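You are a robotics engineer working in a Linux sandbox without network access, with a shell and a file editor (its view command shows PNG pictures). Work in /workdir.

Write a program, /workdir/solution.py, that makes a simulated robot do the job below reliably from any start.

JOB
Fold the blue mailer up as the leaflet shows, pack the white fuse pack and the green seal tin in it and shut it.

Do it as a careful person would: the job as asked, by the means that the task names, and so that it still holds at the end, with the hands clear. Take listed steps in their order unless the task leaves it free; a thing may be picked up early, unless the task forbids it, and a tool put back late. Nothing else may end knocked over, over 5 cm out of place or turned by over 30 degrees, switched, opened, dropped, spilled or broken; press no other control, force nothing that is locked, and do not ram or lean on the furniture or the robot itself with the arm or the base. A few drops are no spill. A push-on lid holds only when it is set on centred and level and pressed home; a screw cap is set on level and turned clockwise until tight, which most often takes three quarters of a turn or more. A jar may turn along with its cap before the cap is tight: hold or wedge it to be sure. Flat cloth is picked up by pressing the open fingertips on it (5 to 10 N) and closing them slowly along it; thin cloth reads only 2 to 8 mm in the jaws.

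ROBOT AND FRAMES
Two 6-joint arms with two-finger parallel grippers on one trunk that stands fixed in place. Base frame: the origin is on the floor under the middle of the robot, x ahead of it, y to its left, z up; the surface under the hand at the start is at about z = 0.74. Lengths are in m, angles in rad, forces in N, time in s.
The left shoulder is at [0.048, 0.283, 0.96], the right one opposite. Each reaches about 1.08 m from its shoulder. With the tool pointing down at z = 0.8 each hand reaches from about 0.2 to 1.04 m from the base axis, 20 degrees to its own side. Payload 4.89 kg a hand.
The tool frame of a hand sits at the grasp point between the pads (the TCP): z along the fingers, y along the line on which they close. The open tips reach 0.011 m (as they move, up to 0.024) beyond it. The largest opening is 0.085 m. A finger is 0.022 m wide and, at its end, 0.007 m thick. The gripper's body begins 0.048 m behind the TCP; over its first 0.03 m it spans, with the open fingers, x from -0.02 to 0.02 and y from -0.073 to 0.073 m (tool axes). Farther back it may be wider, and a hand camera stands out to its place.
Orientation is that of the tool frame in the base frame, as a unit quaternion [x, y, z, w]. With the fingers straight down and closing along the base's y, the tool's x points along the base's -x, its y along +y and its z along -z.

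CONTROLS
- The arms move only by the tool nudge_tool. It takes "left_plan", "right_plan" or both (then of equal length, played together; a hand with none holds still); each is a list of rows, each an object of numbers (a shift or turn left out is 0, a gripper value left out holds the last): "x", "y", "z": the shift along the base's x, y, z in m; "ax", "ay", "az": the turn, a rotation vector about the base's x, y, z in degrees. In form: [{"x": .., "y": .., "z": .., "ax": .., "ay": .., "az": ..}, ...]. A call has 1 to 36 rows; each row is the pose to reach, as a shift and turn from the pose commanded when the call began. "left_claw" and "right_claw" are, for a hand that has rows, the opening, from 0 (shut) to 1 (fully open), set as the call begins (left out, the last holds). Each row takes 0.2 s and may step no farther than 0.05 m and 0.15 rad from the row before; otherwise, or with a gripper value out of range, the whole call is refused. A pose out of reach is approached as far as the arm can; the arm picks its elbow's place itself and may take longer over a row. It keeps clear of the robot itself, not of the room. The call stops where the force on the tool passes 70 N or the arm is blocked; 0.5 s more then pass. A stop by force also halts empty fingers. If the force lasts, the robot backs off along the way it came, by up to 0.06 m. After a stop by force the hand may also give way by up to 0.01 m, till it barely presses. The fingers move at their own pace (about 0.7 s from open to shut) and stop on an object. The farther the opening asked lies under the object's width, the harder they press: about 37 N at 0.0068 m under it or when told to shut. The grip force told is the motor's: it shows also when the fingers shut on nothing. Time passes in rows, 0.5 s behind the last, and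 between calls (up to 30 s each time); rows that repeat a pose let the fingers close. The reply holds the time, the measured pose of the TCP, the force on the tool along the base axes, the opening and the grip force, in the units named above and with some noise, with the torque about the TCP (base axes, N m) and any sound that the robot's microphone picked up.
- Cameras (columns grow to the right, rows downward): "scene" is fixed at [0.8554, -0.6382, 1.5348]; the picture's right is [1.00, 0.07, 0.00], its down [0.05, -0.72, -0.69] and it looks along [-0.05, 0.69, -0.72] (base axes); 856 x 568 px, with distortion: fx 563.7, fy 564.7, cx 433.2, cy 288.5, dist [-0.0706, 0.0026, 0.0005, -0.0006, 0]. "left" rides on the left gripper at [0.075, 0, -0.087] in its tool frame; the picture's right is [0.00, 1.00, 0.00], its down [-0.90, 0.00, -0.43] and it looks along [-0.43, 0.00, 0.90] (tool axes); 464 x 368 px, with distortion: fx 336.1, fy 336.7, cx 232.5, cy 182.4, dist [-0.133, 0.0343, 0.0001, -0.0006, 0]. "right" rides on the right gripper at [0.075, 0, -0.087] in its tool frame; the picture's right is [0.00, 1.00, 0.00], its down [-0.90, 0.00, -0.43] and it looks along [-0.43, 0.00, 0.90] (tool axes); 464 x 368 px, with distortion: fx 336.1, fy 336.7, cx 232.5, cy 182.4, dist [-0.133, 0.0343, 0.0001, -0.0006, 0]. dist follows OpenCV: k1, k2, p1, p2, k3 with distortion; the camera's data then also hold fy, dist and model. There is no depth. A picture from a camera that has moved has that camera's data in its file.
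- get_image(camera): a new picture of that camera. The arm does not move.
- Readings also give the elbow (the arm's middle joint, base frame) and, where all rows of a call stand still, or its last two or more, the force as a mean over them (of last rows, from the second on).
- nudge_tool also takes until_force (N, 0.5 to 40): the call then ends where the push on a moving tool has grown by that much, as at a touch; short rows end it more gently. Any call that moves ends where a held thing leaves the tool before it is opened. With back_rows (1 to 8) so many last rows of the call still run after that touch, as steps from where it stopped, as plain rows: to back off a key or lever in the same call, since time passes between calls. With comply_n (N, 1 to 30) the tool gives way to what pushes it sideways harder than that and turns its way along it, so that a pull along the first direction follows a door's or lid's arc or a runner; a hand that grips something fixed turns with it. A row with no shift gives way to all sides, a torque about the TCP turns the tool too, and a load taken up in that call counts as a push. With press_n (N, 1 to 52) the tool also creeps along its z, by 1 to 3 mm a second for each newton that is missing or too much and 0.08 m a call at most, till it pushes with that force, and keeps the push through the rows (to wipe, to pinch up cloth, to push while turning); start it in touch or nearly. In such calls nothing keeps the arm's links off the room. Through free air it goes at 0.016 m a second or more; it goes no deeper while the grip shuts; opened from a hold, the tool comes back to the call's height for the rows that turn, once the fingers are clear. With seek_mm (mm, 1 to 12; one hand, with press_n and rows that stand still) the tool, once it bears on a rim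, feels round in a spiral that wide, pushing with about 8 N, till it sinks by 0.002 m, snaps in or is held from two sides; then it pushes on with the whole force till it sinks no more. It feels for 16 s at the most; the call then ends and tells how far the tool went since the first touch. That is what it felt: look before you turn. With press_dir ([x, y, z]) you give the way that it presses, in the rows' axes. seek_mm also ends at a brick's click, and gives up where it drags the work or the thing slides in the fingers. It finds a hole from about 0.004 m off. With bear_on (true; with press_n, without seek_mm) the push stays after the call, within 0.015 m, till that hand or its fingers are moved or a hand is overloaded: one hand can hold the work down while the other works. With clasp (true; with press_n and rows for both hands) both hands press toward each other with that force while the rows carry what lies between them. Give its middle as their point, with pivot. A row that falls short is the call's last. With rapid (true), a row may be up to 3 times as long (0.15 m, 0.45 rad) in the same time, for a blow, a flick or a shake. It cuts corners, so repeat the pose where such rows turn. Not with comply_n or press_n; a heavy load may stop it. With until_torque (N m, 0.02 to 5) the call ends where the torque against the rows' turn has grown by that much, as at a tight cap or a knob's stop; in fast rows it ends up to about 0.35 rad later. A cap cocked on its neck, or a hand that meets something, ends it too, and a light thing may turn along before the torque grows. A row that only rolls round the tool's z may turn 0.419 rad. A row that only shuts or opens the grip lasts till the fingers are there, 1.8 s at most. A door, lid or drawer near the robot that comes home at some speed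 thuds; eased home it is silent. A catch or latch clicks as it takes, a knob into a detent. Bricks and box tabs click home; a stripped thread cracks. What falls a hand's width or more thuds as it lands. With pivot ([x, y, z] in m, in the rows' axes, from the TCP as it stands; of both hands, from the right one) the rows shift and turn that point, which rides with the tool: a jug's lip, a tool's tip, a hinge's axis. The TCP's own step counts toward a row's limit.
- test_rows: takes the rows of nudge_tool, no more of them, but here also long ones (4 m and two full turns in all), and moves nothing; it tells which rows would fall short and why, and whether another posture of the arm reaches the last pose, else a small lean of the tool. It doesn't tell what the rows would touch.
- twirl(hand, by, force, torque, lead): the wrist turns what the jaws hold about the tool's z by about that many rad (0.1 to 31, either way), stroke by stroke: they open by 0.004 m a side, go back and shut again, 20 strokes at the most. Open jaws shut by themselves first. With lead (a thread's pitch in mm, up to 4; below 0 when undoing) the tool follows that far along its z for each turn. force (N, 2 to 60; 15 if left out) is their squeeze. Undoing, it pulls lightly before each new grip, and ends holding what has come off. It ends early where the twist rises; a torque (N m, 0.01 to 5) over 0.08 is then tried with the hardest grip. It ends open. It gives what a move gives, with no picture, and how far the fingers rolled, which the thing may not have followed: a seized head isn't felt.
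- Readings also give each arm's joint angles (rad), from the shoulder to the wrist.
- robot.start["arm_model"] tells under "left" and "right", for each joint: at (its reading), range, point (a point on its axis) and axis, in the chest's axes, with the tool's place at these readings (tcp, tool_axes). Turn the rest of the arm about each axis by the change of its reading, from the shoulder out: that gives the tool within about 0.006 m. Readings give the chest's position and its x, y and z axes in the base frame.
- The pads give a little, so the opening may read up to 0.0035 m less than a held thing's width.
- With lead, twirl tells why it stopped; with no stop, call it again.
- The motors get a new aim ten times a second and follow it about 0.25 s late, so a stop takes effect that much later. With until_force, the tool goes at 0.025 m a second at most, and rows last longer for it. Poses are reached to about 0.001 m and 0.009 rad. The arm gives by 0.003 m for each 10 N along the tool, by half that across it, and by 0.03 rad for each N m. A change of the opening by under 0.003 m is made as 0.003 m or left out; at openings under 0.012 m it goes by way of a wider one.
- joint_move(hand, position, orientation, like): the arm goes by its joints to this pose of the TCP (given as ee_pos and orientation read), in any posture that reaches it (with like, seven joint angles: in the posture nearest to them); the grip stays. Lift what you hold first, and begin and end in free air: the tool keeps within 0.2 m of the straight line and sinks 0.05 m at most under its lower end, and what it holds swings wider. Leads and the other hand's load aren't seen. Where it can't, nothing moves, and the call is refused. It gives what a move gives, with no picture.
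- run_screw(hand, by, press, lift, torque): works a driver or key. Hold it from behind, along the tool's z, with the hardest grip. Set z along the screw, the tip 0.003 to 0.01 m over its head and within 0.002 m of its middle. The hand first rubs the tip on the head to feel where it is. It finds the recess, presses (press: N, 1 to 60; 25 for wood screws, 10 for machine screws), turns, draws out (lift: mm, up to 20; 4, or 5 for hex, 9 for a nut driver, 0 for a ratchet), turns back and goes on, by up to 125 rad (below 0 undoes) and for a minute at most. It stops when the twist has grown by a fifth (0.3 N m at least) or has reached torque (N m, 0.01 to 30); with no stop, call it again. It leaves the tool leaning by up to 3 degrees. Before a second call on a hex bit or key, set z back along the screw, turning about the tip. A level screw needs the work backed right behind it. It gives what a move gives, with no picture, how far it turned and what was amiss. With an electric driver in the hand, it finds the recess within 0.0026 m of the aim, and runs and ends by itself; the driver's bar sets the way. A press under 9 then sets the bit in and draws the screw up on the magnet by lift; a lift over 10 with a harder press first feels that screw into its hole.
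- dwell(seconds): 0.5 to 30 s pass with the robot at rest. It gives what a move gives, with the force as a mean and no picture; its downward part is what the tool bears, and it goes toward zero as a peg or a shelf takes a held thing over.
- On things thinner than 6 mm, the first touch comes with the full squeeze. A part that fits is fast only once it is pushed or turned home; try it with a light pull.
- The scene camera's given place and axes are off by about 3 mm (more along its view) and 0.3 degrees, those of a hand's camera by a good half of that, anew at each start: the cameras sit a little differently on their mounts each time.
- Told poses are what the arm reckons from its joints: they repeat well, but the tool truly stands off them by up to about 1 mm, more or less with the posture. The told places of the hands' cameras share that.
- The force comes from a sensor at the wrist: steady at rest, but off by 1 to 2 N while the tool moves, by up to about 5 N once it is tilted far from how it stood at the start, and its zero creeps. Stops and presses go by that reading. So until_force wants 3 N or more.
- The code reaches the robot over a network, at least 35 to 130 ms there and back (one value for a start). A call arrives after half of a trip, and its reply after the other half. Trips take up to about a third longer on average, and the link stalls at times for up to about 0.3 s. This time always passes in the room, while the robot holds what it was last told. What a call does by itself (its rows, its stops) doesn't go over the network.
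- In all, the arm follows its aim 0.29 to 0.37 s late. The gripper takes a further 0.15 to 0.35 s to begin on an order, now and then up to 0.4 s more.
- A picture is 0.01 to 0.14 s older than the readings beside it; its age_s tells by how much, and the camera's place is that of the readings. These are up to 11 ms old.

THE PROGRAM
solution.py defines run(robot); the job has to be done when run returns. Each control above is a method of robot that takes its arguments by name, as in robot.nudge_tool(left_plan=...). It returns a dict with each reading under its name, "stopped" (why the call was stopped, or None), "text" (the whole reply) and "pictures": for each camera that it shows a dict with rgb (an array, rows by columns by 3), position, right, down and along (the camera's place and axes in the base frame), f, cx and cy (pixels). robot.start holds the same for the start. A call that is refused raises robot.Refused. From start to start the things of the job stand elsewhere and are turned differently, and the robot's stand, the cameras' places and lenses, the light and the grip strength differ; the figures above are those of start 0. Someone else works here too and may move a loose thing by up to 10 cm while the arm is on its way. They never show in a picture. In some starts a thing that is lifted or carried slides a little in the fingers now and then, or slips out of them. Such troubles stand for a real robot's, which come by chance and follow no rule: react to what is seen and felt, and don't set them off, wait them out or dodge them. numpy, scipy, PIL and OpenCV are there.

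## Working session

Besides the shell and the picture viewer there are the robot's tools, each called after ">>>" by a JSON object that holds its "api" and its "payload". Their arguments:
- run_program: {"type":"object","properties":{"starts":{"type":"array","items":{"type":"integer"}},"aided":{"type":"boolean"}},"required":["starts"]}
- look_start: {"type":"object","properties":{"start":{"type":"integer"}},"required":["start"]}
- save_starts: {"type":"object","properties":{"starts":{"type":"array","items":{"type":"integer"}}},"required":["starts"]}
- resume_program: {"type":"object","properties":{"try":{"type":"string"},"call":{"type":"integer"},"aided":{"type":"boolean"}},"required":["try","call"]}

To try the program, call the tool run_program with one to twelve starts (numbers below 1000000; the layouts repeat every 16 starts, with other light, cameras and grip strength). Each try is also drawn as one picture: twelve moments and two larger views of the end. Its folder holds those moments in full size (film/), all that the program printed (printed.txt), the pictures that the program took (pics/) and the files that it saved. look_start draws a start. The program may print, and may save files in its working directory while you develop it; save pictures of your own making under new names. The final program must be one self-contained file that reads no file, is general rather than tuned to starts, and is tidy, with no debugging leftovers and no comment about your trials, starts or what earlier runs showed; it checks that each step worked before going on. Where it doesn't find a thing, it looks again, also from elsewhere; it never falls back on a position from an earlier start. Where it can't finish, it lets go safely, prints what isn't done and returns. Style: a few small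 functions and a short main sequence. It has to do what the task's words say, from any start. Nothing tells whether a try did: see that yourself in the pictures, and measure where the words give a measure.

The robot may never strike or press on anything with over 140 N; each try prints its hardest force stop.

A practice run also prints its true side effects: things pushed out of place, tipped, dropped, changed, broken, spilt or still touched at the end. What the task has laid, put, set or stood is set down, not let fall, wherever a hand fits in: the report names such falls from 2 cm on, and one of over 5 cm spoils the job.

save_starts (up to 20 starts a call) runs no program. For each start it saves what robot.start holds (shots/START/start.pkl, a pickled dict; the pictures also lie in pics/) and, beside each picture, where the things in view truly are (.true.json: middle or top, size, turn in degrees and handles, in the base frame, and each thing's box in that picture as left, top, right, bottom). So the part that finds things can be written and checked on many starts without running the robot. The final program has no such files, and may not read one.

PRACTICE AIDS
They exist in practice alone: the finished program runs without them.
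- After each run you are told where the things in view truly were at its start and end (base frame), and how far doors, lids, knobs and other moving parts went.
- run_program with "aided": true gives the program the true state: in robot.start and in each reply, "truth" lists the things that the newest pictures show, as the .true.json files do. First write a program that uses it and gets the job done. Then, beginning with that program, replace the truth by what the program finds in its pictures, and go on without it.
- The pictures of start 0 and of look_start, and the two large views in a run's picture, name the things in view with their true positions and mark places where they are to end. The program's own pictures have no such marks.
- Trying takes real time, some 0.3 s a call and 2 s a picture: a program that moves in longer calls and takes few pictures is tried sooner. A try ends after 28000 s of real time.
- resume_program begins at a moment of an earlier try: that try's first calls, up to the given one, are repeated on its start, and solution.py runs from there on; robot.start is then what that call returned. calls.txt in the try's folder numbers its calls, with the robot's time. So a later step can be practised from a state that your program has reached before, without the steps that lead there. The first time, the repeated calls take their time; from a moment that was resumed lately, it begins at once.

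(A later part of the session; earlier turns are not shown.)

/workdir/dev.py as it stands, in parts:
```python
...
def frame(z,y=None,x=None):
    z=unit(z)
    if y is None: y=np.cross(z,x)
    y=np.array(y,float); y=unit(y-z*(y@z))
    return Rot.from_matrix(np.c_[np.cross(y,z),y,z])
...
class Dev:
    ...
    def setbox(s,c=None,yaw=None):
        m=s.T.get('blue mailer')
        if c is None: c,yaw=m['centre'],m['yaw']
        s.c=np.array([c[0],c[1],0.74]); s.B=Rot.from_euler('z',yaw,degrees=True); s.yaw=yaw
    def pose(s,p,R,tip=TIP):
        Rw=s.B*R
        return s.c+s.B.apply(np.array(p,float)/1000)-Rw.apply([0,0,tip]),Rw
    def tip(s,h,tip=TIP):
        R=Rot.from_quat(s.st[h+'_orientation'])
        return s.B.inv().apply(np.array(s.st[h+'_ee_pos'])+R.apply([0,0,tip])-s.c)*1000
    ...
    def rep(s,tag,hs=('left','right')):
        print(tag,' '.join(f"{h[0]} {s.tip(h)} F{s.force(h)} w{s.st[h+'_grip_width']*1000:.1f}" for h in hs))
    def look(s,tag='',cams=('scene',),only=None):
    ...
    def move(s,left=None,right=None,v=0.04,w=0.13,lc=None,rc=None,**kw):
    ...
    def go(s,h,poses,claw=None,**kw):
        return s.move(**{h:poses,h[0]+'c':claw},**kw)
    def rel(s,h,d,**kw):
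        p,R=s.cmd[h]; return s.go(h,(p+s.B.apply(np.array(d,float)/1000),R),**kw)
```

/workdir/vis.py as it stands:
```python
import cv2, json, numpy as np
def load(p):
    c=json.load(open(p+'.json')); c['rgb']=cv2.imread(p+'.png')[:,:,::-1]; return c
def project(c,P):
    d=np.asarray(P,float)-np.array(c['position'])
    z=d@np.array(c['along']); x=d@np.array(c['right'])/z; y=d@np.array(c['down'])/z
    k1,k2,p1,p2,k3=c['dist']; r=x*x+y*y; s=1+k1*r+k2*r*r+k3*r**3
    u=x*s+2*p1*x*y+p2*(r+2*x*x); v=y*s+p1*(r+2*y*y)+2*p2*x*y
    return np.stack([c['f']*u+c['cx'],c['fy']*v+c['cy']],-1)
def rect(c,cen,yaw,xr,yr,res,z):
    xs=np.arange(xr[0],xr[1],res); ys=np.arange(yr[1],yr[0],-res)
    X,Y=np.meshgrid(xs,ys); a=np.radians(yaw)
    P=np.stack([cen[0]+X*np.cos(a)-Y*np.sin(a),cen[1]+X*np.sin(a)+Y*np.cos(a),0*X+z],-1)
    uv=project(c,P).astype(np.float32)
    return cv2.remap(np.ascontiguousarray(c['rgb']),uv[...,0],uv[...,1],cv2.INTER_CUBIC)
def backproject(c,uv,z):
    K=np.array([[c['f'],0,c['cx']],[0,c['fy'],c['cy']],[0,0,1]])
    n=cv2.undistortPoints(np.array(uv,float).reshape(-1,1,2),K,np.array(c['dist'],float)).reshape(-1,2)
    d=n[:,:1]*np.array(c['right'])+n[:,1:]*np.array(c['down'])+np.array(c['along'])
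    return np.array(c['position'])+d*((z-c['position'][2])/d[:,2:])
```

>>> {"api": "run_program", "payload": {"starts": [13], "aided": true}}

```text
start 13: the program ran to its end; ended at 59 s after 35 calls; force stops 0; side effects: kit box is still touched; picture: runs/011_start13/film.png
truly, at the start (base frame, m): blue mailer middle [0.75, -0.007, 0.741], turned -93.0 degrees; white fuse pack middle [0.749, 0.314, 0.749], turned 180.0 degrees; blue mailer inside top [0.754, -0.007, 0.743], turned -93.0 degrees; green seal tin middle [0.734, -0.315, 0.749], turned -176.0 degrees; blue mailer left inner wall middle [0.761, 0.192, 0.741], turned to 0.0 degrees (shut 90.0, open 0.0); blue mailer left wall top middle [0.759, 0.158, 0.741], turned to 0.0 degrees (shut 90.0, open 0.0); blue mailer left front ear middle [0.668, 0.119, 0.741], turned to -0.0 degrees (shut 90.0, open 0.0); blue mailer left outer wall middle [0.758, 0.123, 0.741], turned to -0.0 degrees (shut 90.0, open 0.0); blue mailer right front ear middle [0.655, -0.123, 0.741], turned to -0.0 degrees (shut 90.0, open 0.0); blue mailer right inner wall middle [0.74, -0.206, 0.741], turned to 0.0 degrees (shut 90.0, open 0.0); blue mailer left back ear middle [0.846, 0.109, 0.741], turned to 0.0 degrees (shut 90.0, open 0.0); blue mailer right wall top middle [0.741, -0.171, 0.741], turned to 0.0 degrees (shut 90.0, open 0.0); blue mailer right outer wall middle [0.743, -0.137, 0.741], turned to -0.0 degrees (shut 90.0, open 0.0); blue mailer front wall middle [0.66, -0.002, 0.741], turned to 0.0 degrees (shut 90.0, open 0.0); blue mailer left lid wing middle [0.936, 0.094, 0.741], turned to 0.0 degrees (shut 90.0, open 0.0); blue mailer right back ear middle [0.833, -0.133, 0.741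], turned to 0.0 degrees (shut 90.0, open 0.0)
truly, at the end (base frame, m): blue mailer middle [0.686, -0.005, 0.741], turned -92.0 degrees; white fuse pack middle [0.749, 0.314, 0.749], turned 180.0 degrees; blue mailer inside top [0.69, -0.005, 0.743], turned -92.0 degrees; green seal tin middle [0.734, -0.315, 0.749], turned -176.0 degrees; blue mailer front wall middle [0.614, -0.003, 0.77], turned to 64.7 degrees (shut 90.0, open 0.0); blue mailer left outer wall middle [0.69, 0.125, 0.742], turned to 0.0 degrees (shut 90.0, open 0.0); blue mailer back wall middle [0.777, -0.008, 0.741], turned to 0.0 degrees (shut 90.0, open 0.0); blue mailer left back ear middle [0.779, 0.114, 0.742], turned to 0.0 degrees (shut 90.0, open 0.0); blue mailer right front ear middle [0.611, -0.124, 0.769], turned to 0.0 degrees (shut 90.0, open 0.0); blue mailer left front ear middle [0.618, 0.118, 0.769], turned to 0.0 degrees (shut 90.0, open 0.0); blue mailer left wall top middle [0.691, 0.16, 0.742], turned to -0.1 degrees (shut 90.0, open 0.0); blue mailer left inner wall middle [0.692, 0.194, 0.742], turned to -0.0 degrees (shut 90.0, open 0.0); blue mailer right outer wall middle [0.683, -0.135, 0.742], turned to 0.0 degrees (shut 90.0, open 0.0); blue mailer lid middle [0.866, -0.01, 0.742], turned to -0.0 degrees (shut 90.0, open 0.0); blue mailer left lid wing middle [0.869, 0.1, 0.742], turned to 0.2 degrees (shut 90.0, open 0.0); blue mailer right back ear middle [0.772, -0.129, 0.742], turned to 0.0 degrees (shut 90.0, open 0.0)
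truly, parts that move: blue mailer left inner wall turns from 90 (shut) to 0 (open) degrees: 0 at the start, 0 to 0 on the way, -0 at the end; blue mailer left wall top turns from 90 (shut) to 0 (open) degrees: 0 at the start, -0.1 to 0 on the way, -0.1 at the end; blue mailer left front ear turns from 90 (shut) to 0 (open) degrees: -0 at the start, -0 to -0 on the way, 0 at the end; blue mailer left outer wall turns from 90 (shut) to 0 (open) degrees: -0 at the start, -0 to 0.1 on the way, 0 at the end; blue mailer right front ear turns from 90 (shut) to 0 (open) degrees: -0 at the start, -0 to -0 on the way, 0 at the end; blue mailer right inner wall turns from 90 (shut) to 0 (open) degrees: 0 at the start, 0 to 0 on the way, -0 at the end; blue mailer left back ear turns from 90 (shut) to 0 (open) degrees: 0 at the start, 0 to 0 on the way, 0 at the end; blue mailer right wall top turns from 90 (shut) to 0 (open) degrees: 0 at the start, 0 to 0 on the way, -0 at the end
press l [  0.6   0.1 -10.5] F[-1.  -3.8 13.9] w85.6 r [ 239.7 -229.1  272.2] F[ 0.7  0.3 -0.1] w85.1
drag l [  0.3 -82.8 -12.8] F[0.4 2.6 8.4] w87.2 r [ 239.8 -228.8  272. ] F[0.2 0.2 0. ] w85.1
# drag  | box (array([  0.5, -67.1,   1. ]), 0, 0)
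STOP stopped in row 1 (left hand): the held thing left the tool; the commanded pose is now the measured one
press l [-40.3  15.4   6.2] F[-1.4 -6.  24.1] w0.0 r [  45.1 -161.    30.1] F[0.3 0.  0.1] w0.0
0 r [  45.3 -124.1  -20.8] F[ 0.2 -0.3  0.2] w0.0
10 r [  45.  -123.2   -5.7] F[ 1.5 -1.8 -3.1] w0.0
# held F=9 | box (array([0., 0., 1.]), 0, 0)
20 r [  45.4 -121.1    4.6] F[ 2.  -2.4 -4.3] w0.0
# held F=17 | box (array([0.9, 1.1, 1. ]), 1, 0)
30 r [  45.6 -116.8   14. ] F[ 2.4 -3.7 -3. ] w0.0
# held F=26 | box (array([0.9, 2. , 1. ]), 1, 0)
45 r [  45.4 -107.    28. ] F[ 1.9 -3.4 -2.1] w0.0
# held F=42 | box (array([0.9, 2. , 1. ]), 1, 0)
60 r [ 45.1 -96.1  38.8] F[ 0.8 -2.  -4.6] w0.0
# held F=56 | box (array([0.8, 3. , 1. ]), 1, 0)
# free F=27 | box (array([0.8, 3. , 1. ]), 1, 0)
90 r [ 44.8 -70.5  47.3] F[-0.1 -3.8 -2.1] w0.0
# held F=84 | box (array([0.8, 3. , 1. ]), 1, 0)
# free F=42 | box (array([0.8, 3. , 1. ]), 1, 0)
110 r [ 44.4 -52.9  45.7] F[-1.2 -2.8  1.4] w0.0
# held F=104 | box (array([0.8, 3. , 1. ]), 1, 0)
# free F=53 | box (array([0.8, 3. , 1. ]), 1, 0)
130 r [ 44.9 -36.6  37.4] F[-0.4 -2.6  2.9] w0.0
# held F=124 | box (array([0.8, 3. , 1. ]), 1, 0)
# free F=65 | box (array([0.8, 3. , 1. ]), 1, 0)
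# 10s F=65 | box (array([0.8, 3. , 1. ]), 1, 0)
```

```bash
cd /workdir
tail -3 runs/011_start13/calls.txt
cat > solution.py <<'E'
import sys; sys.path.insert(0,'/workdir')
from dev import *
def run(robot):
    d=Dev(robot); d.setbox([0.686,-0.005],-92.3)
    D=frame([0,0.7,-1],x=[0,-1,0])
    r=62.5
    def at(a):
        t=np.radians(a); n=np.array([0,0.82,0.57]); z=np.array([0,0.57,-0.82])
        if a<=55: return np.array([45,-59-r*np.cos(t),r*np.sin(t)])-11*n+12*z
        return np.array([45,-59-52*np.cos(t)-1.5*np.sin(t),1.5+52*np.sin(t)-1.5*np.cos(t)])-(11*n if a<146 else -11*n)
    for A,T in ((130,25),(130,0),(130,0),(145,0),(160,0),(175,0),(182,0)):
        d.go('right',[d.pose(at(a),D) for a in np.linspace(60,A,8)]+[d.pose(at(A),D)]*4,v=0.02); d.rep(f'{A}',['right'])
        if T: d.st=robot.dwell(seconds=T); d.rep('dw',['right'])
        d.look('held',('right',))
        d.go('right',[d.pose(at(a),D) for a in np.linspace(A,56,8)]+[d.pose(at(56),D)]*3,v=0.02)
        d.look('free',('right',))
    robot.dwell(seconds=10); d.look('10s',('right','scene'))
E
```

```text
33 59.0 s dwell
34 59.1 s get_image
35 59.2 s get_image
```

>>> {"api": "resume_program", "payload": {"try": "runs/011_start13", "call": 33, "aided": true}}

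```text
start 13: the program ran to its end; ended at 139 s after 32 calls; force stops 1, the hardest at 70 N; side effects: kit box front is still touched; picture: runs/012_start13/film.png
truly, at the start (base frame, m): blue mailer middle [0.75, -0.007, 0.741], turned -93.0 degrees; white fuse pack middle [0.749, 0.314, 0.749], turned 180.0 degrees; blue mailer inside top [0.754, -0.007, 0.743], turned -93.0 degrees; green seal tin middle [0.734, -0.315, 0.749], turned -176.0 degrees; blue mailer left inner wall middle [0.761, 0.192, 0.741], turned to 0.0 degrees (shut 90.0, open 0.0); blue mailer left wall top middle [0.759, 0.158, 0.741], turned to 0.0 degrees (shut 90.0, open 0.0); blue mailer left front ear middle [0.668, 0.119, 0.741], turned to -0.0 degrees (shut 90.0, open 0.0); blue mailer left outer wall middle [0.758, 0.123, 0.741], turned to -0.0 degrees (shut 90.0, open 0.0); blue mailer right front ear middle [0.655, -0.123, 0.741], turned to -0.0 degrees (shut 90.0, open 0.0); blue mailer right inner wall middle [0.74, -0.206, 0.741], turned to 0.0 degrees (shut 90.0, open 0.0); blue mailer left back ear middle [0.846, 0.109, 0.741], turned to 0.0 degrees (shut 90.0, open 0.0); blue mailer right wall top middle [0.741, -0.171, 0.741], turned to 0.0 degrees (shut 90.0, open 0.0); blue mailer right outer wall middle [0.743, -0.137, 0.741], turned to -0.0 degrees (shut 90.0, open 0.0); blue mailer front wall middle [0.66, -0.002, 0.741], turned to 0.0 degrees (shut 90.0, open 0.0); blue mailer left lid wing middle [0.936, 0.094, 0.741], turned to 0.0 degrees (shut 90.0, open 0.0); blue mailer right back ear middle [0.833, -0.133, 0.741], turned to 0.0 degrees (shut 90.0, open 0.0)
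truly, at the end (base frame, m): blue mailer middle [0.71, -0.003, 0.741], turned -78.0 degrees; white fuse pack middle [0.749, 0.314, 0.749], turned 180.0 degrees; blue mailer inside top [0.714, -0.002, 0.743], turned -78.0 degrees; green seal tin middle [0.734, -0.315, 0.749], turned -176.0 degrees; blue mailer front wall middle [0.675, -0.01, 0.762], turned to 138.4 degrees (shut 90.0, open 0.0); blue mailer left front ear middle [0.646, 0.107, 0.764], turned to -6.5 degrees (shut 90.0, open 0.0); blue mailer left outer wall middle [0.682, 0.124, 0.742], turned to 0.2 degrees (shut 90.0, open 0.0); blue mailer back wall middle [0.798, 0.017, 0.742], turned to 0.0 degrees (shut 90.0, open 0.0); blue mailer left back ear middle [0.771, 0.135, 0.742], turned to 0.3 degrees (shut 90.0, open 0.0); blue mailer left wall top middle [0.674, 0.158, 0.742], turned to -0.1 degrees (shut 90.0, open 0.0); blue mailer right front ear middle [0.698, -0.129, 0.764], turned to -6.5 degrees (shut 90.0, open 0.0); blue mailer left inner wall middle [0.667, 0.192, 0.742], turned to -0.1 degrees (shut 90.0, open 0.0); blue mailer right outer wall middle [0.738, -0.13, 0.742], turned to 0.4 degrees (shut 90.0, open 0.0); blue mailer lid middle [0.885, 0.036, 0.742], turned to -0.0 degrees (shut 90.0, open 0.0); blue mailer left lid wing middle [0.862, 0.144, 0.742], turned to 0.2 degrees (shut 90.0, open 0.0); blue mailer right back ear middle [0.823, -0.102, 0.742], turned to 0.4 degrees (shut 90.0, open 0.0)
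truly, parts that move: blue mailer left inner wall turns from 90 (shut) to 0 (open) degrees: 0 at the start, -0.1 to 0 on the way, -0.1 at the end; blue mailer left wall top turns from 90 (shut) to 0 (open) degrees: 0 at the start, -0.1 to 0 on the way, -0.1 at the end; blue mailer left front ear turns from 90 (shut) to 0 (open) degrees: -0 at the start, -15.3 to -0 on the way, -6.5 at the end; blue mailer left outer wall turns from 90 (shut) to 0 (open) degrees: -0 at the start, -0 to 0.3 on the way, 0.2 at the end; blue mailer right front ear turns from 90 (shut) to 0 (open) degrees: -0 at the start, -15.3 to -0 on the way, -6.5 at the end; blue mailer right inner wall turns from 90 (shut) to 0 (open) degrees: 0 at the start, -0.1 to 0 on the way, -0.1 at the end; blue mailer left back ear turns from 90 (shut) to 0 (open) degrees: 0 at the start, 0 to 0.3 on the way, 0.3 at the end; blue mailer right wall top turns from 90 (shut) to 0 (open) degrees: 0 at the start, -0.1 to 0 on the way, -0.1 at the end
130 r [ 45.2 -36.5  36.8] F[-0.1 -2.1  2. ] w0.0
dw r [ 45.2 -36.4  36.8] F[-0.1 -1.9  2.2] w0.0
# held F=128 | box (array([0., 0., 1.]), 0, 0)
# free F=76 | box (array([0., 0., 1.]), 0, 0)
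130 r [ 45.1 -36.1  37.1] F[ 0.  -1.1  2.7] w0.0
# held F=128 | box (array([0., 0., 1.]), 0, 0)
# free F=76 | box (array([0., 0., 1.]), 0, 0)
130 r [ 45.1 -36.4  36.6] F[-0.7 -1.8  1.3] w0.0
# held F=128 | box (array([0., 0., 1.]), 0, 0)
# free F=76 | box (array([0., 0., 1.]), 0, 0)
145 r [ 45.  -27.7  28.9] F[-0.2 -5.   5.8] w0.0
# held F=141 Lfe=-12 Rfe=-12 | box (array([0., 0., 1.]), 0, 0)
# free F=80 Lfe=-1 Rfe=-1 | box (array([0., 0., 1.]), 0, 0)
STOP stopped in row 9 (left hand): the force on the tool passed its limit at 70 N (the readings are from after the stop); the commanded pose is now the measured one
160 r [ 44.5 -28.4  29.9] F[ 0.4  0.3 -0.3] w0.0
# held F=138 Lfe=-6 Rfe=-6 | box (array([ 0.6, 10. ,  1. ]), 3, 0)
# free F=138 Lfe=-5 Rfe=-5 | box (array([-1.8, 18.9,  1. ]), 10, 0)
175 r [44.2  0.6 23.7] F[ 0.6 -6.2 19.8] w0.0
# held F=142 Lfe=-14 Rfe=-14 | box (array([-2.9, 22.9,  1. ]), 14, 0)
# free F=139 Lfe=-7 Rfe=-7 | box (array([-2.9, 22.9,  1. ]), 14, 0)
182 r [44.7  0.9 21.8] F[ 4.5 -9.6 30.2] w0.0
# held F=142 Lfe=-15 Rfe=-15 | box (array([-3. , 23.9,  1. ]), 14, 0)
# free F=138 Lfe=-7 Rfe=-7 | box (array([-3. , 23.9,  1. ]), 14, 0)
# 10s F=138 Lfe=-6 Rfe=-6 | box (array([-3. , 23.9,  1. ]), 14, 0)
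```

View /workdir/runs/012_start13/film.png

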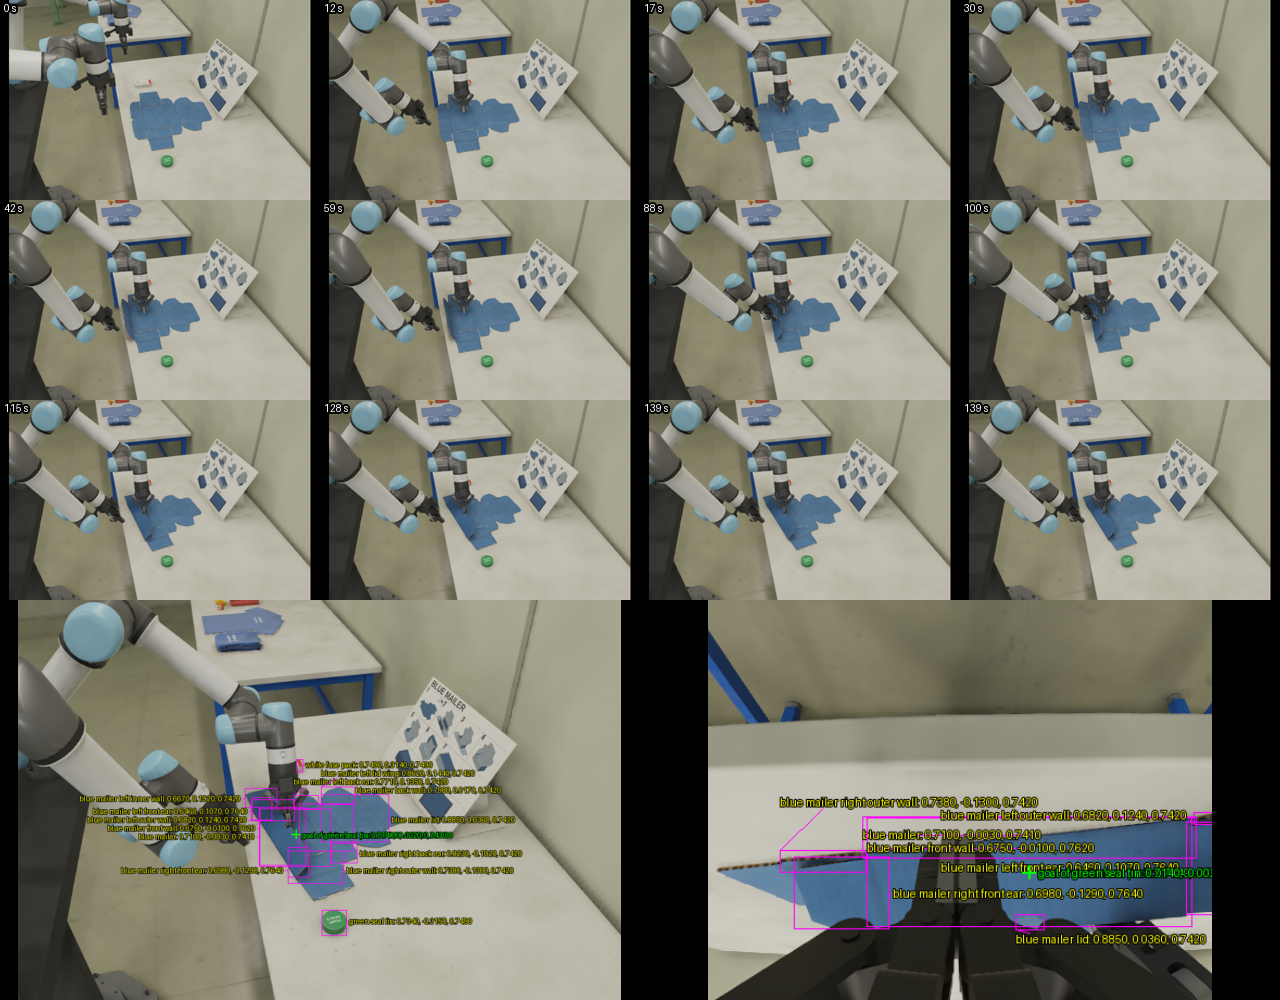

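```bash
cd /workdir
cat > solution.py <<'E'
import sys; sys.path.insert(0,'/workdir')
from dev import *
import pickle
def run(robot):
    d=Dev(robot); d.setbox([0.6,0],-90)
    Rl=Rot.from_rotvec(np.radians([0,0,0]))
    # left camera looks horizontally toward world -y
    L=frame([np.cos(np.radians(25.5)),0,-np.sin(np.radians(25.5))],x=[-0.4,0,-1])
    L=frame([np.cos(np.radians(25.5)),0.0,np.sin(np.radians(0))-0.477],x=[-0.4,0,-1])
    d.move(left=d.pose([-170,0,270],L),right=d.pose([130,0,170],frame([0,0,-1],x=[0,-1,0])),lc=1,rc=0)
    out=[]
    for x,c in (([0,-1,0],0),([0,-1,0],1),([1,0,0],1),([1,0,0],0.5),([1,0,0],0)):
        d.go('right',[d.pose([130,0,170],frame([0,0,-1],x=x))]*5,claw=c)
        st=robot.get_image(camera='left'); out.append((d.st['right_ee_pos'],d.st['right_orientation'],st['pictures']['left'],d.st['right_grip_width']))
    pickle.dump(out,open('g.pkl','wb'))
E
```

```text
(no output)
```

>>> {"api": "run_program", "payload": {"starts": [13]}}

```text
start 13: the program ran to its end; ended at 17 s after 11 calls; force stops 0; side effects: none; picture: runs/013_start13/film.png
truly, at the start (base frame, m): blue mailer middle [0.75, -0.007, 0.741], turned -93.0 degrees; white fuse pack middle [0.749, 0.314, 0.749], turned 180.0 degrees; blue mailer inside top [0.754, -0.007, 0.743], turned -93.0 degrees; green seal tin middle [0.734, -0.315, 0.749], turned -176.0 degrees; blue mailer left inner wall middle [0.761, 0.192, 0.741], turned to 0.0 degrees (shut 90.0, open 0.0); blue mailer left wall top middle [0.759, 0.158, 0.741], turned to 0.0 degrees (shut 90.0, open 0.0); blue mailer left front ear middle [0.668, 0.119, 0.741], turned to -0.0 degrees (shut 90.0, open 0.0); blue mailer left outer wall middle [0.758, 0.123, 0.741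], turned to -0.0 degrees (shut 90.0, open 0.0); blue mailer right front ear middle [0.655, -0.123, 0.741], turned to -0.0 degrees (shut 90.0, open 0.0); blue mailer right inner wall middle [0.74, -0.206, 0.741], turned to 0.0 degrees (shut 90.0, open 0.0); blue mailer left back ear middle [0.846, 0.109, 0.741], turned to 0.0 degrees (shut 90.0, open 0.0); blue mailer right wall top middle [0.741, -0.171, 0.741], turned to 0.0 degrees (shut 90.0, open 0.0); blue mailer right outer wall middle [0.743, -0.137, 0.741], turned to -0.0 degrees (shut 90.0, open 0.0); blue mailer front wall middle [0.66, -0.002, 0.741], turned to 0.0 degrees (shut 90.0, open 0.0); blue mailer left lid wing middle [0.936, 0.094, 0.741], turned to 0.0 degrees (shut 90.0, open 0.0); blue mailer right back ear middle [0.833, -0.133, 0.741], turned to 0.0 degrees (shut 90.0, open 0.0)
truly, at the end (base frame, m): blue mailer middle [0.75, -0.007, 0.741], turned -93.0 degrees; white fuse pack middle [0.749, 0.314, 0.749], turned 180.0 degrees; blue mailer inside top [0.754, -0.007, 0.743], turned -93.0 degrees; green seal tin middle [0.734, -0.315, 0.749], turned -176.0 degrees; blue mailer right front ear middle [0.655, -0.123, 0.741], turned to -0.0 degrees (shut 90.0, open 0.0); blue mailer front wall middle [0.66, -0.002, 0.741], turned to 0.0 degrees (shut 90.0, open 0.0); blue mailer right outer wall middle [0.743, -0.137, 0.741], turned to -0.0 degrees (shut 90.0, open 0.0); blue mailer right wall top middle [0.741, -0.171, 0.741], turned to 0.0 degrees (shut 90.0, open 0.0); blue mailer right inner wall middle [0.74, -0.206, 0.741], turned to 0.0 degrees (shut 90.0, open 0.0); blue mailer left front ear middle [0.668, 0.119, 0.741], turned to -0.0 degrees (shut 90.0, open 0.0); blue mailer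 right back ear middle [0.833, -0.133, 0.741], turned to 0.0 degrees (shut 90.0, open 0.0); blue mailer left inner wall middle [0.761, 0.192, 0.741], turned to 0.0 degrees (shut 90.0, open 0.0); blue mailer left wall top middle [0.759, 0.158, 0.741], turned to 0.0 degrees (shut 90.0, open 0.0); blue mailer left outer wall middle [0.758, 0.123, 0.741], turned to -0.0 degrees (shut 90.0, open 0.0); blue mailer back wall middle [0.841, -0.012, 0.741], turned to -0.0 degrees (shut 90.0, open 0.0); blue mailer right lid wing middle [0.924, -0.127, 0.741], turned to 0.0 degrees (shut 90.0, open 0.0)
truly, parts that move: blue mailer left inner wall turns from 90 (shut) to 0 (open) degrees: 0 at the start, 0 to 0 on the way, 0 at the end; blue mailer left wall top turns from 90 (shut) to 0 (open) degrees: 0 at the start, 0 to 0 on the way, 0 at the end; blue mailer left front ear turns from 90 (shut) to 0 (open) degrees: -0 at the start, -0 to -0 on the way, -0 at the end; blue mailer left outer wall turns from 90 (shut) to 0 (open) degrees: -0 at the start, -0 to -0 on the way, -0 at the end; blue mailer right front ear turns from 90 (shut) to 0 (open) degrees: -0 at the start, -0 to -0 on the way, -0 at the end; blue mailer right inner wall turns from 90 (shut) to 0 (open) degrees: 0 at the start, 0 to 0 on the way, 0 at the end; blue mailer left back ear turns from 90 (shut) to 0 (open) degrees: 0 at the start, 0 to 0 on the way, 0 at the end; blue mailer right wall top turns from 90 (shut) to 0 (open) degrees: 0 at the start, 0 to 0 on the way, 0 at the end
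```

```bash
cd /workdir; cat > grip_view.py <<'E'
from vis import *
import pickle,glob
from scipy.spatial.transform import Rotation as Rot
out=pickle.load(open(sorted(glob.glob('runs/*/g.pkl'))[-1],'rb'))
ims=[]
for i,(p,q,c,w) in enumerate(out):
    if i==1: continue
    R=Rot.from_quat(q).as_matrix(); ax=R[:,0] if i<2 else R[:,1]
    U,V=np.meshgrid(np.arange(-.11,.11,.0005),np.arange(-.25,.04,.0005))
    uv=project(c,np.array(p)+U[...,None]*ax+V[...,None]*R[:,2]).astype(np.float32)
    im=cv2.remap(np.ascontiguousarray(c['rgb'][:,:,::-1]),uv[...,0],uv[...,1],cv2.INTER_CUBIC)
    im=(255*(im/255.)**.55).astype(np.uint8)
    for x in range(-100,101,20): u=(x+110)*2; cv2.line(im,(u,560),(u,580),(0,0,255),1); cv2.putText(im,str(x),(u-12,555),0,.35,(0,0,255),1)
    for z in range(-240,40,20):
        v=(z+250)*2; cv2.putText(im,str(z),(2,v+4),0,.35,(0,0,255),1)
        for x in range(-80,101,20): cv2.circle(im,((x+110)*2,v),1,(0,0,255),-1)
    ims.append(im); print(w)
cv2.imwrite('view/a.png',np.hstack(ims))
E
python3 grip_view.py
```

```text
0.0
0.0851
0.0424
0.0
```

View /workdir/view/a.png

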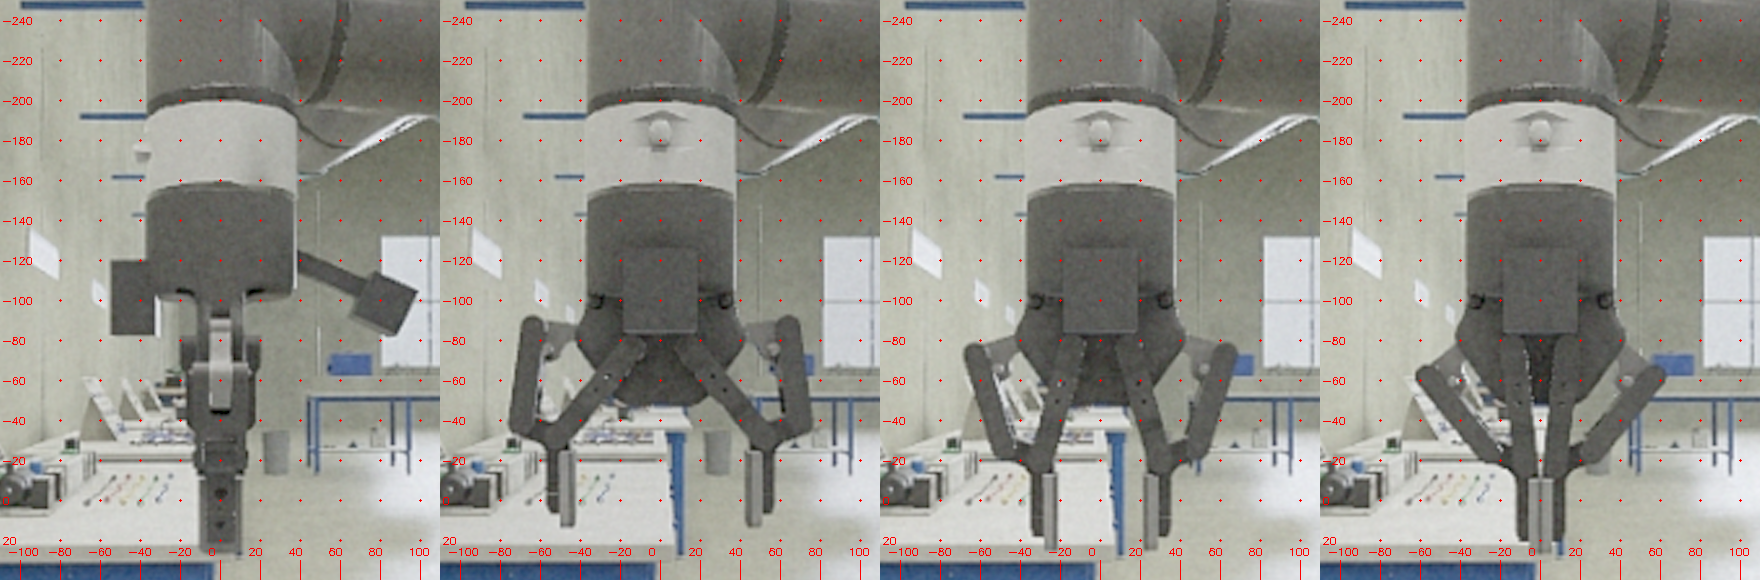

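```bash
cd /workdir
cat > solution.py <<'E'
import sys; sys.path.insert(0,'/workdir')
from dev import *
def run(robot):
    d=Dev(robot); d.setbox()
    def V(a): return Rot.from_euler('z',a,degrees=True)*frame([0,0,-1],x=[0,-1,0])
    d.go('right',[d.pose([0,90,100],V(0),.011),d.pose([0,90,8],V(0),.011)],claw=1)
    d.go('right',[d.cmd['right']]*8,press_n=12); d.rep('press',['right'])
    p=d.tip('right',.011)
    d.go('right',d.pose(p,V(30),.011),w=0.05,press_n=12); d.rep('tw',['right']); print(np.round(d.st['right_moment'],2)*100)
    d.look('twist30',('right',)); 
    p,R=d.cmd['right']
    d.go('right',(p+[-0.04,0,0],R),v=0.004,press_n=12); d.rep('drag',['right']); d.look('drag40',('right',))
    d.rel('right',[0,0,30]); d.go('right',[d.cmd['right']]*3,claw=0); d.setbox()
    def both(a,z):
        T=Rot.from_euler('z',a,degrees=True)
        return dict(left=d.pose(np.array([0,55,0])+T.apply([-130,-55,z]),V(0)),right=d.pose(np.array([0,55,0])+T.apply([130,-55,z]),V(0)))
    d.move(**both(0,30),lc=0,rc=0)
    d.move(**both(0,6)); d.move(**both(0,0),v=.003); d.rep('two')
    P=[both(a,0) for a in np.arange(0,-31,-3)]
    d.move(left=[q['left'] for q in P],right=[q['right'] for q in P]); d.rep('two'); d.look('two -30',('right',))
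E
```

```text
(no output)
```

>>> {"api": "run_program", "payload": {"starts": [15], "aided": true}}

```text
start 15: the program ran to its end; ended at 24 s after 13 calls; force stops 0; side effects: kit box right side is still touched; kit box left side is still touched; picture: runs/014_start15/film.png
truly, at the start (base frame, m): blue mailer middle [0.719, 0.039, 0.741], turned -97.0 degrees; white fuse pack middle [0.934, 0.32, 0.749], turned 29.0 degrees; blue mailer inside top [0.723, 0.039, 0.743], turned -97.0 degrees; green seal tin middle [0.795, -0.352, 0.749], turned 110.0 degrees; blue mailer right inner wall middle [0.696, -0.158, 0.741], turned to 0.0 degrees (shut 90.0, open 0.0); blue mailer right wall top middle [0.7, -0.124, 0.741], turned to 0.0 degrees (shut 90.0, open 0.0); blue mailer right front ear middle [0.617, -0.071, 0.741], turned to -0.0 degrees (shut 90.0, open 0.0); blue mailer right outer wall middle [0.704, -0.09, 0.741], turned to -0.0 degrees (shut 90.0, open 0.0); blue mailer right back ear middle [0.794, -0.091, 0.741], turned to 0.0 degrees (shut 90.0, open 0.0); blue mailer front wall middle [0.629, 0.05, 0.741], turned to 0.0 degrees (shut 90.0, open 0.0); blue mailer right lid wing middle [0.885, -0.091, 0.741], turned to 0.0 degrees (shut 90.0, open 0.0); blue mailer back wall middle [0.809, 0.029, 0.741], turned to -0.0 degrees (shut 90.0, open 0.0)
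truly, at the end (base frame, m): blue mailer middle [0.693, 0.055, 0.741], turned -113.0 degrees; white fuse pack middle [0.934, 0.32, 0.749], turned 29.0 degrees; blue mailer inside top [0.696, 0.054, 0.743], turned -113.0 degrees; green seal tin middle [0.795, -0.352, 0.749], turned 110.0 degrees; blue mailer left outer wall middle [0.745, 0.175, 0.741], turned to -0.0 degrees (shut 90.0, open 0.0); blue mailer right outer wall middle [0.641, -0.064, 0.741], turned to -0.0 degrees (shut 90.0, open 0.0); blue mailer left wall top middle [0.758, 0.207, 0.741], turned to 0.4 degrees (shut 90.0, open 0.0); blue mailer right wall top middle [0.627, -0.096, 0.741], turned to 0.3 degrees (shut 90.0, open 0.0); blue mailer right front ear middle [0.563, -0.02, 0.742], turned to 0.0 degrees (shut 90.0, open 0.0); blue mailer left back ear middle [0.823, 0.131, 0.742], turned to 0.4 degrees (shut 90.0, open 0.0); blue mailer left inner wall middle [0.772, 0.238, 0.742], turned to 0.0 degrees (shut 90.0, open 0.0); blue mailer right inner wall middle [0.613, -0.127, 0.742], turned to -0.0 degrees (shut 90.0, open 0.0); blue mailer left front ear middle [0.659, 0.202, 0.742], turned to 0.0 degrees (shut 90.0, open 0.0); blue mailer front wall middle [0.61, 0.091, 0.742], turned to 0.1 degrees (shut 90.0, open 0.0); blue mailer back wall middle [0.776, 0.019, 0.741], turned to 0.0 degrees (shut 90.0, open 0.0); blue mailer tuck flap middle [0.935, -0.05, 0.742], turned to -0.0 degrees (shut 90.0, open 0.0)
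truly, parts that move: blue mailer right inner wall turns from 90 (shut) to 0 (open) degrees: 0 at the start, 0 to 0 on the way, -0 at the end; blue mailer right wall top turns from 90 (shut) to 0 (open) degrees: 0 at the start, 0 to 0.3 on the way, 0.3 at the end; blue mailer right front ear turns from 90 (shut) to 0 (open) degrees: -0 at the start, -0 to -0 on the way, 0 at the end; blue mailer right outer wall turns from 90 (shut) to 0 (open) degrees: -0 at the start, -0 to 0.2 on the way, -0 at the end; blue mailer right back ear turns from 90 (shut) to 0 (open) degrees: 0 at the start, 0 to 0.6 on the way, 0.6 at the end; blue mailer front wall turns from 90 (shut) to 0 (open) degrees: 0 at the start, 0 to 0.1 on the way, 0.1 at the end; blue mailer right lid wing turns from 90 (shut) to 0 (open) degrees: 0 at the start, 0 to 0.6 on the way, 0.6 at the end; blue mailer back wall turns from 90 (shut) to 0 (open) degrees: -0 at the start, -0 to -0 on the way, 0 at the end
press r [ -0.4  90.4 -10.6] F[-0.3 -0.7 12.4] w85.6
tw r [ -0.9  91.  -12.3] F[ 0.4 -0.9 11.9] w87.7
[ -4.   5. -24.]
# twist30  | box (array([ 0.1, -1. ,  1. ]), 1, 0)
drag r [  4.6  52.6 -14.1] F[-0.8  4.1 10.6] w88.0
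# drag40  | box (array([  7.5, -36.4,   2. ]), 1, 0)
STOP stopped in row 1 (right hand): the held thing left the tool; the commanded pose is now the measured one
two l [-129.8    0.     2.5] F[ 0.1 -1.8  6.5] w0.0 r [129.7   0.    2.8] F[ 0.2 -1.1  5.5] w0.0
two l [-139.8   72.     2.5] F[-1.  -2.9  8.7] w0.0 r [ 85.6 -56.7   2.7] F[1.8 2.7 6.4] w0.0
# two -30  | box (array([-20.,   9.,   1.]), -17, 0)
```

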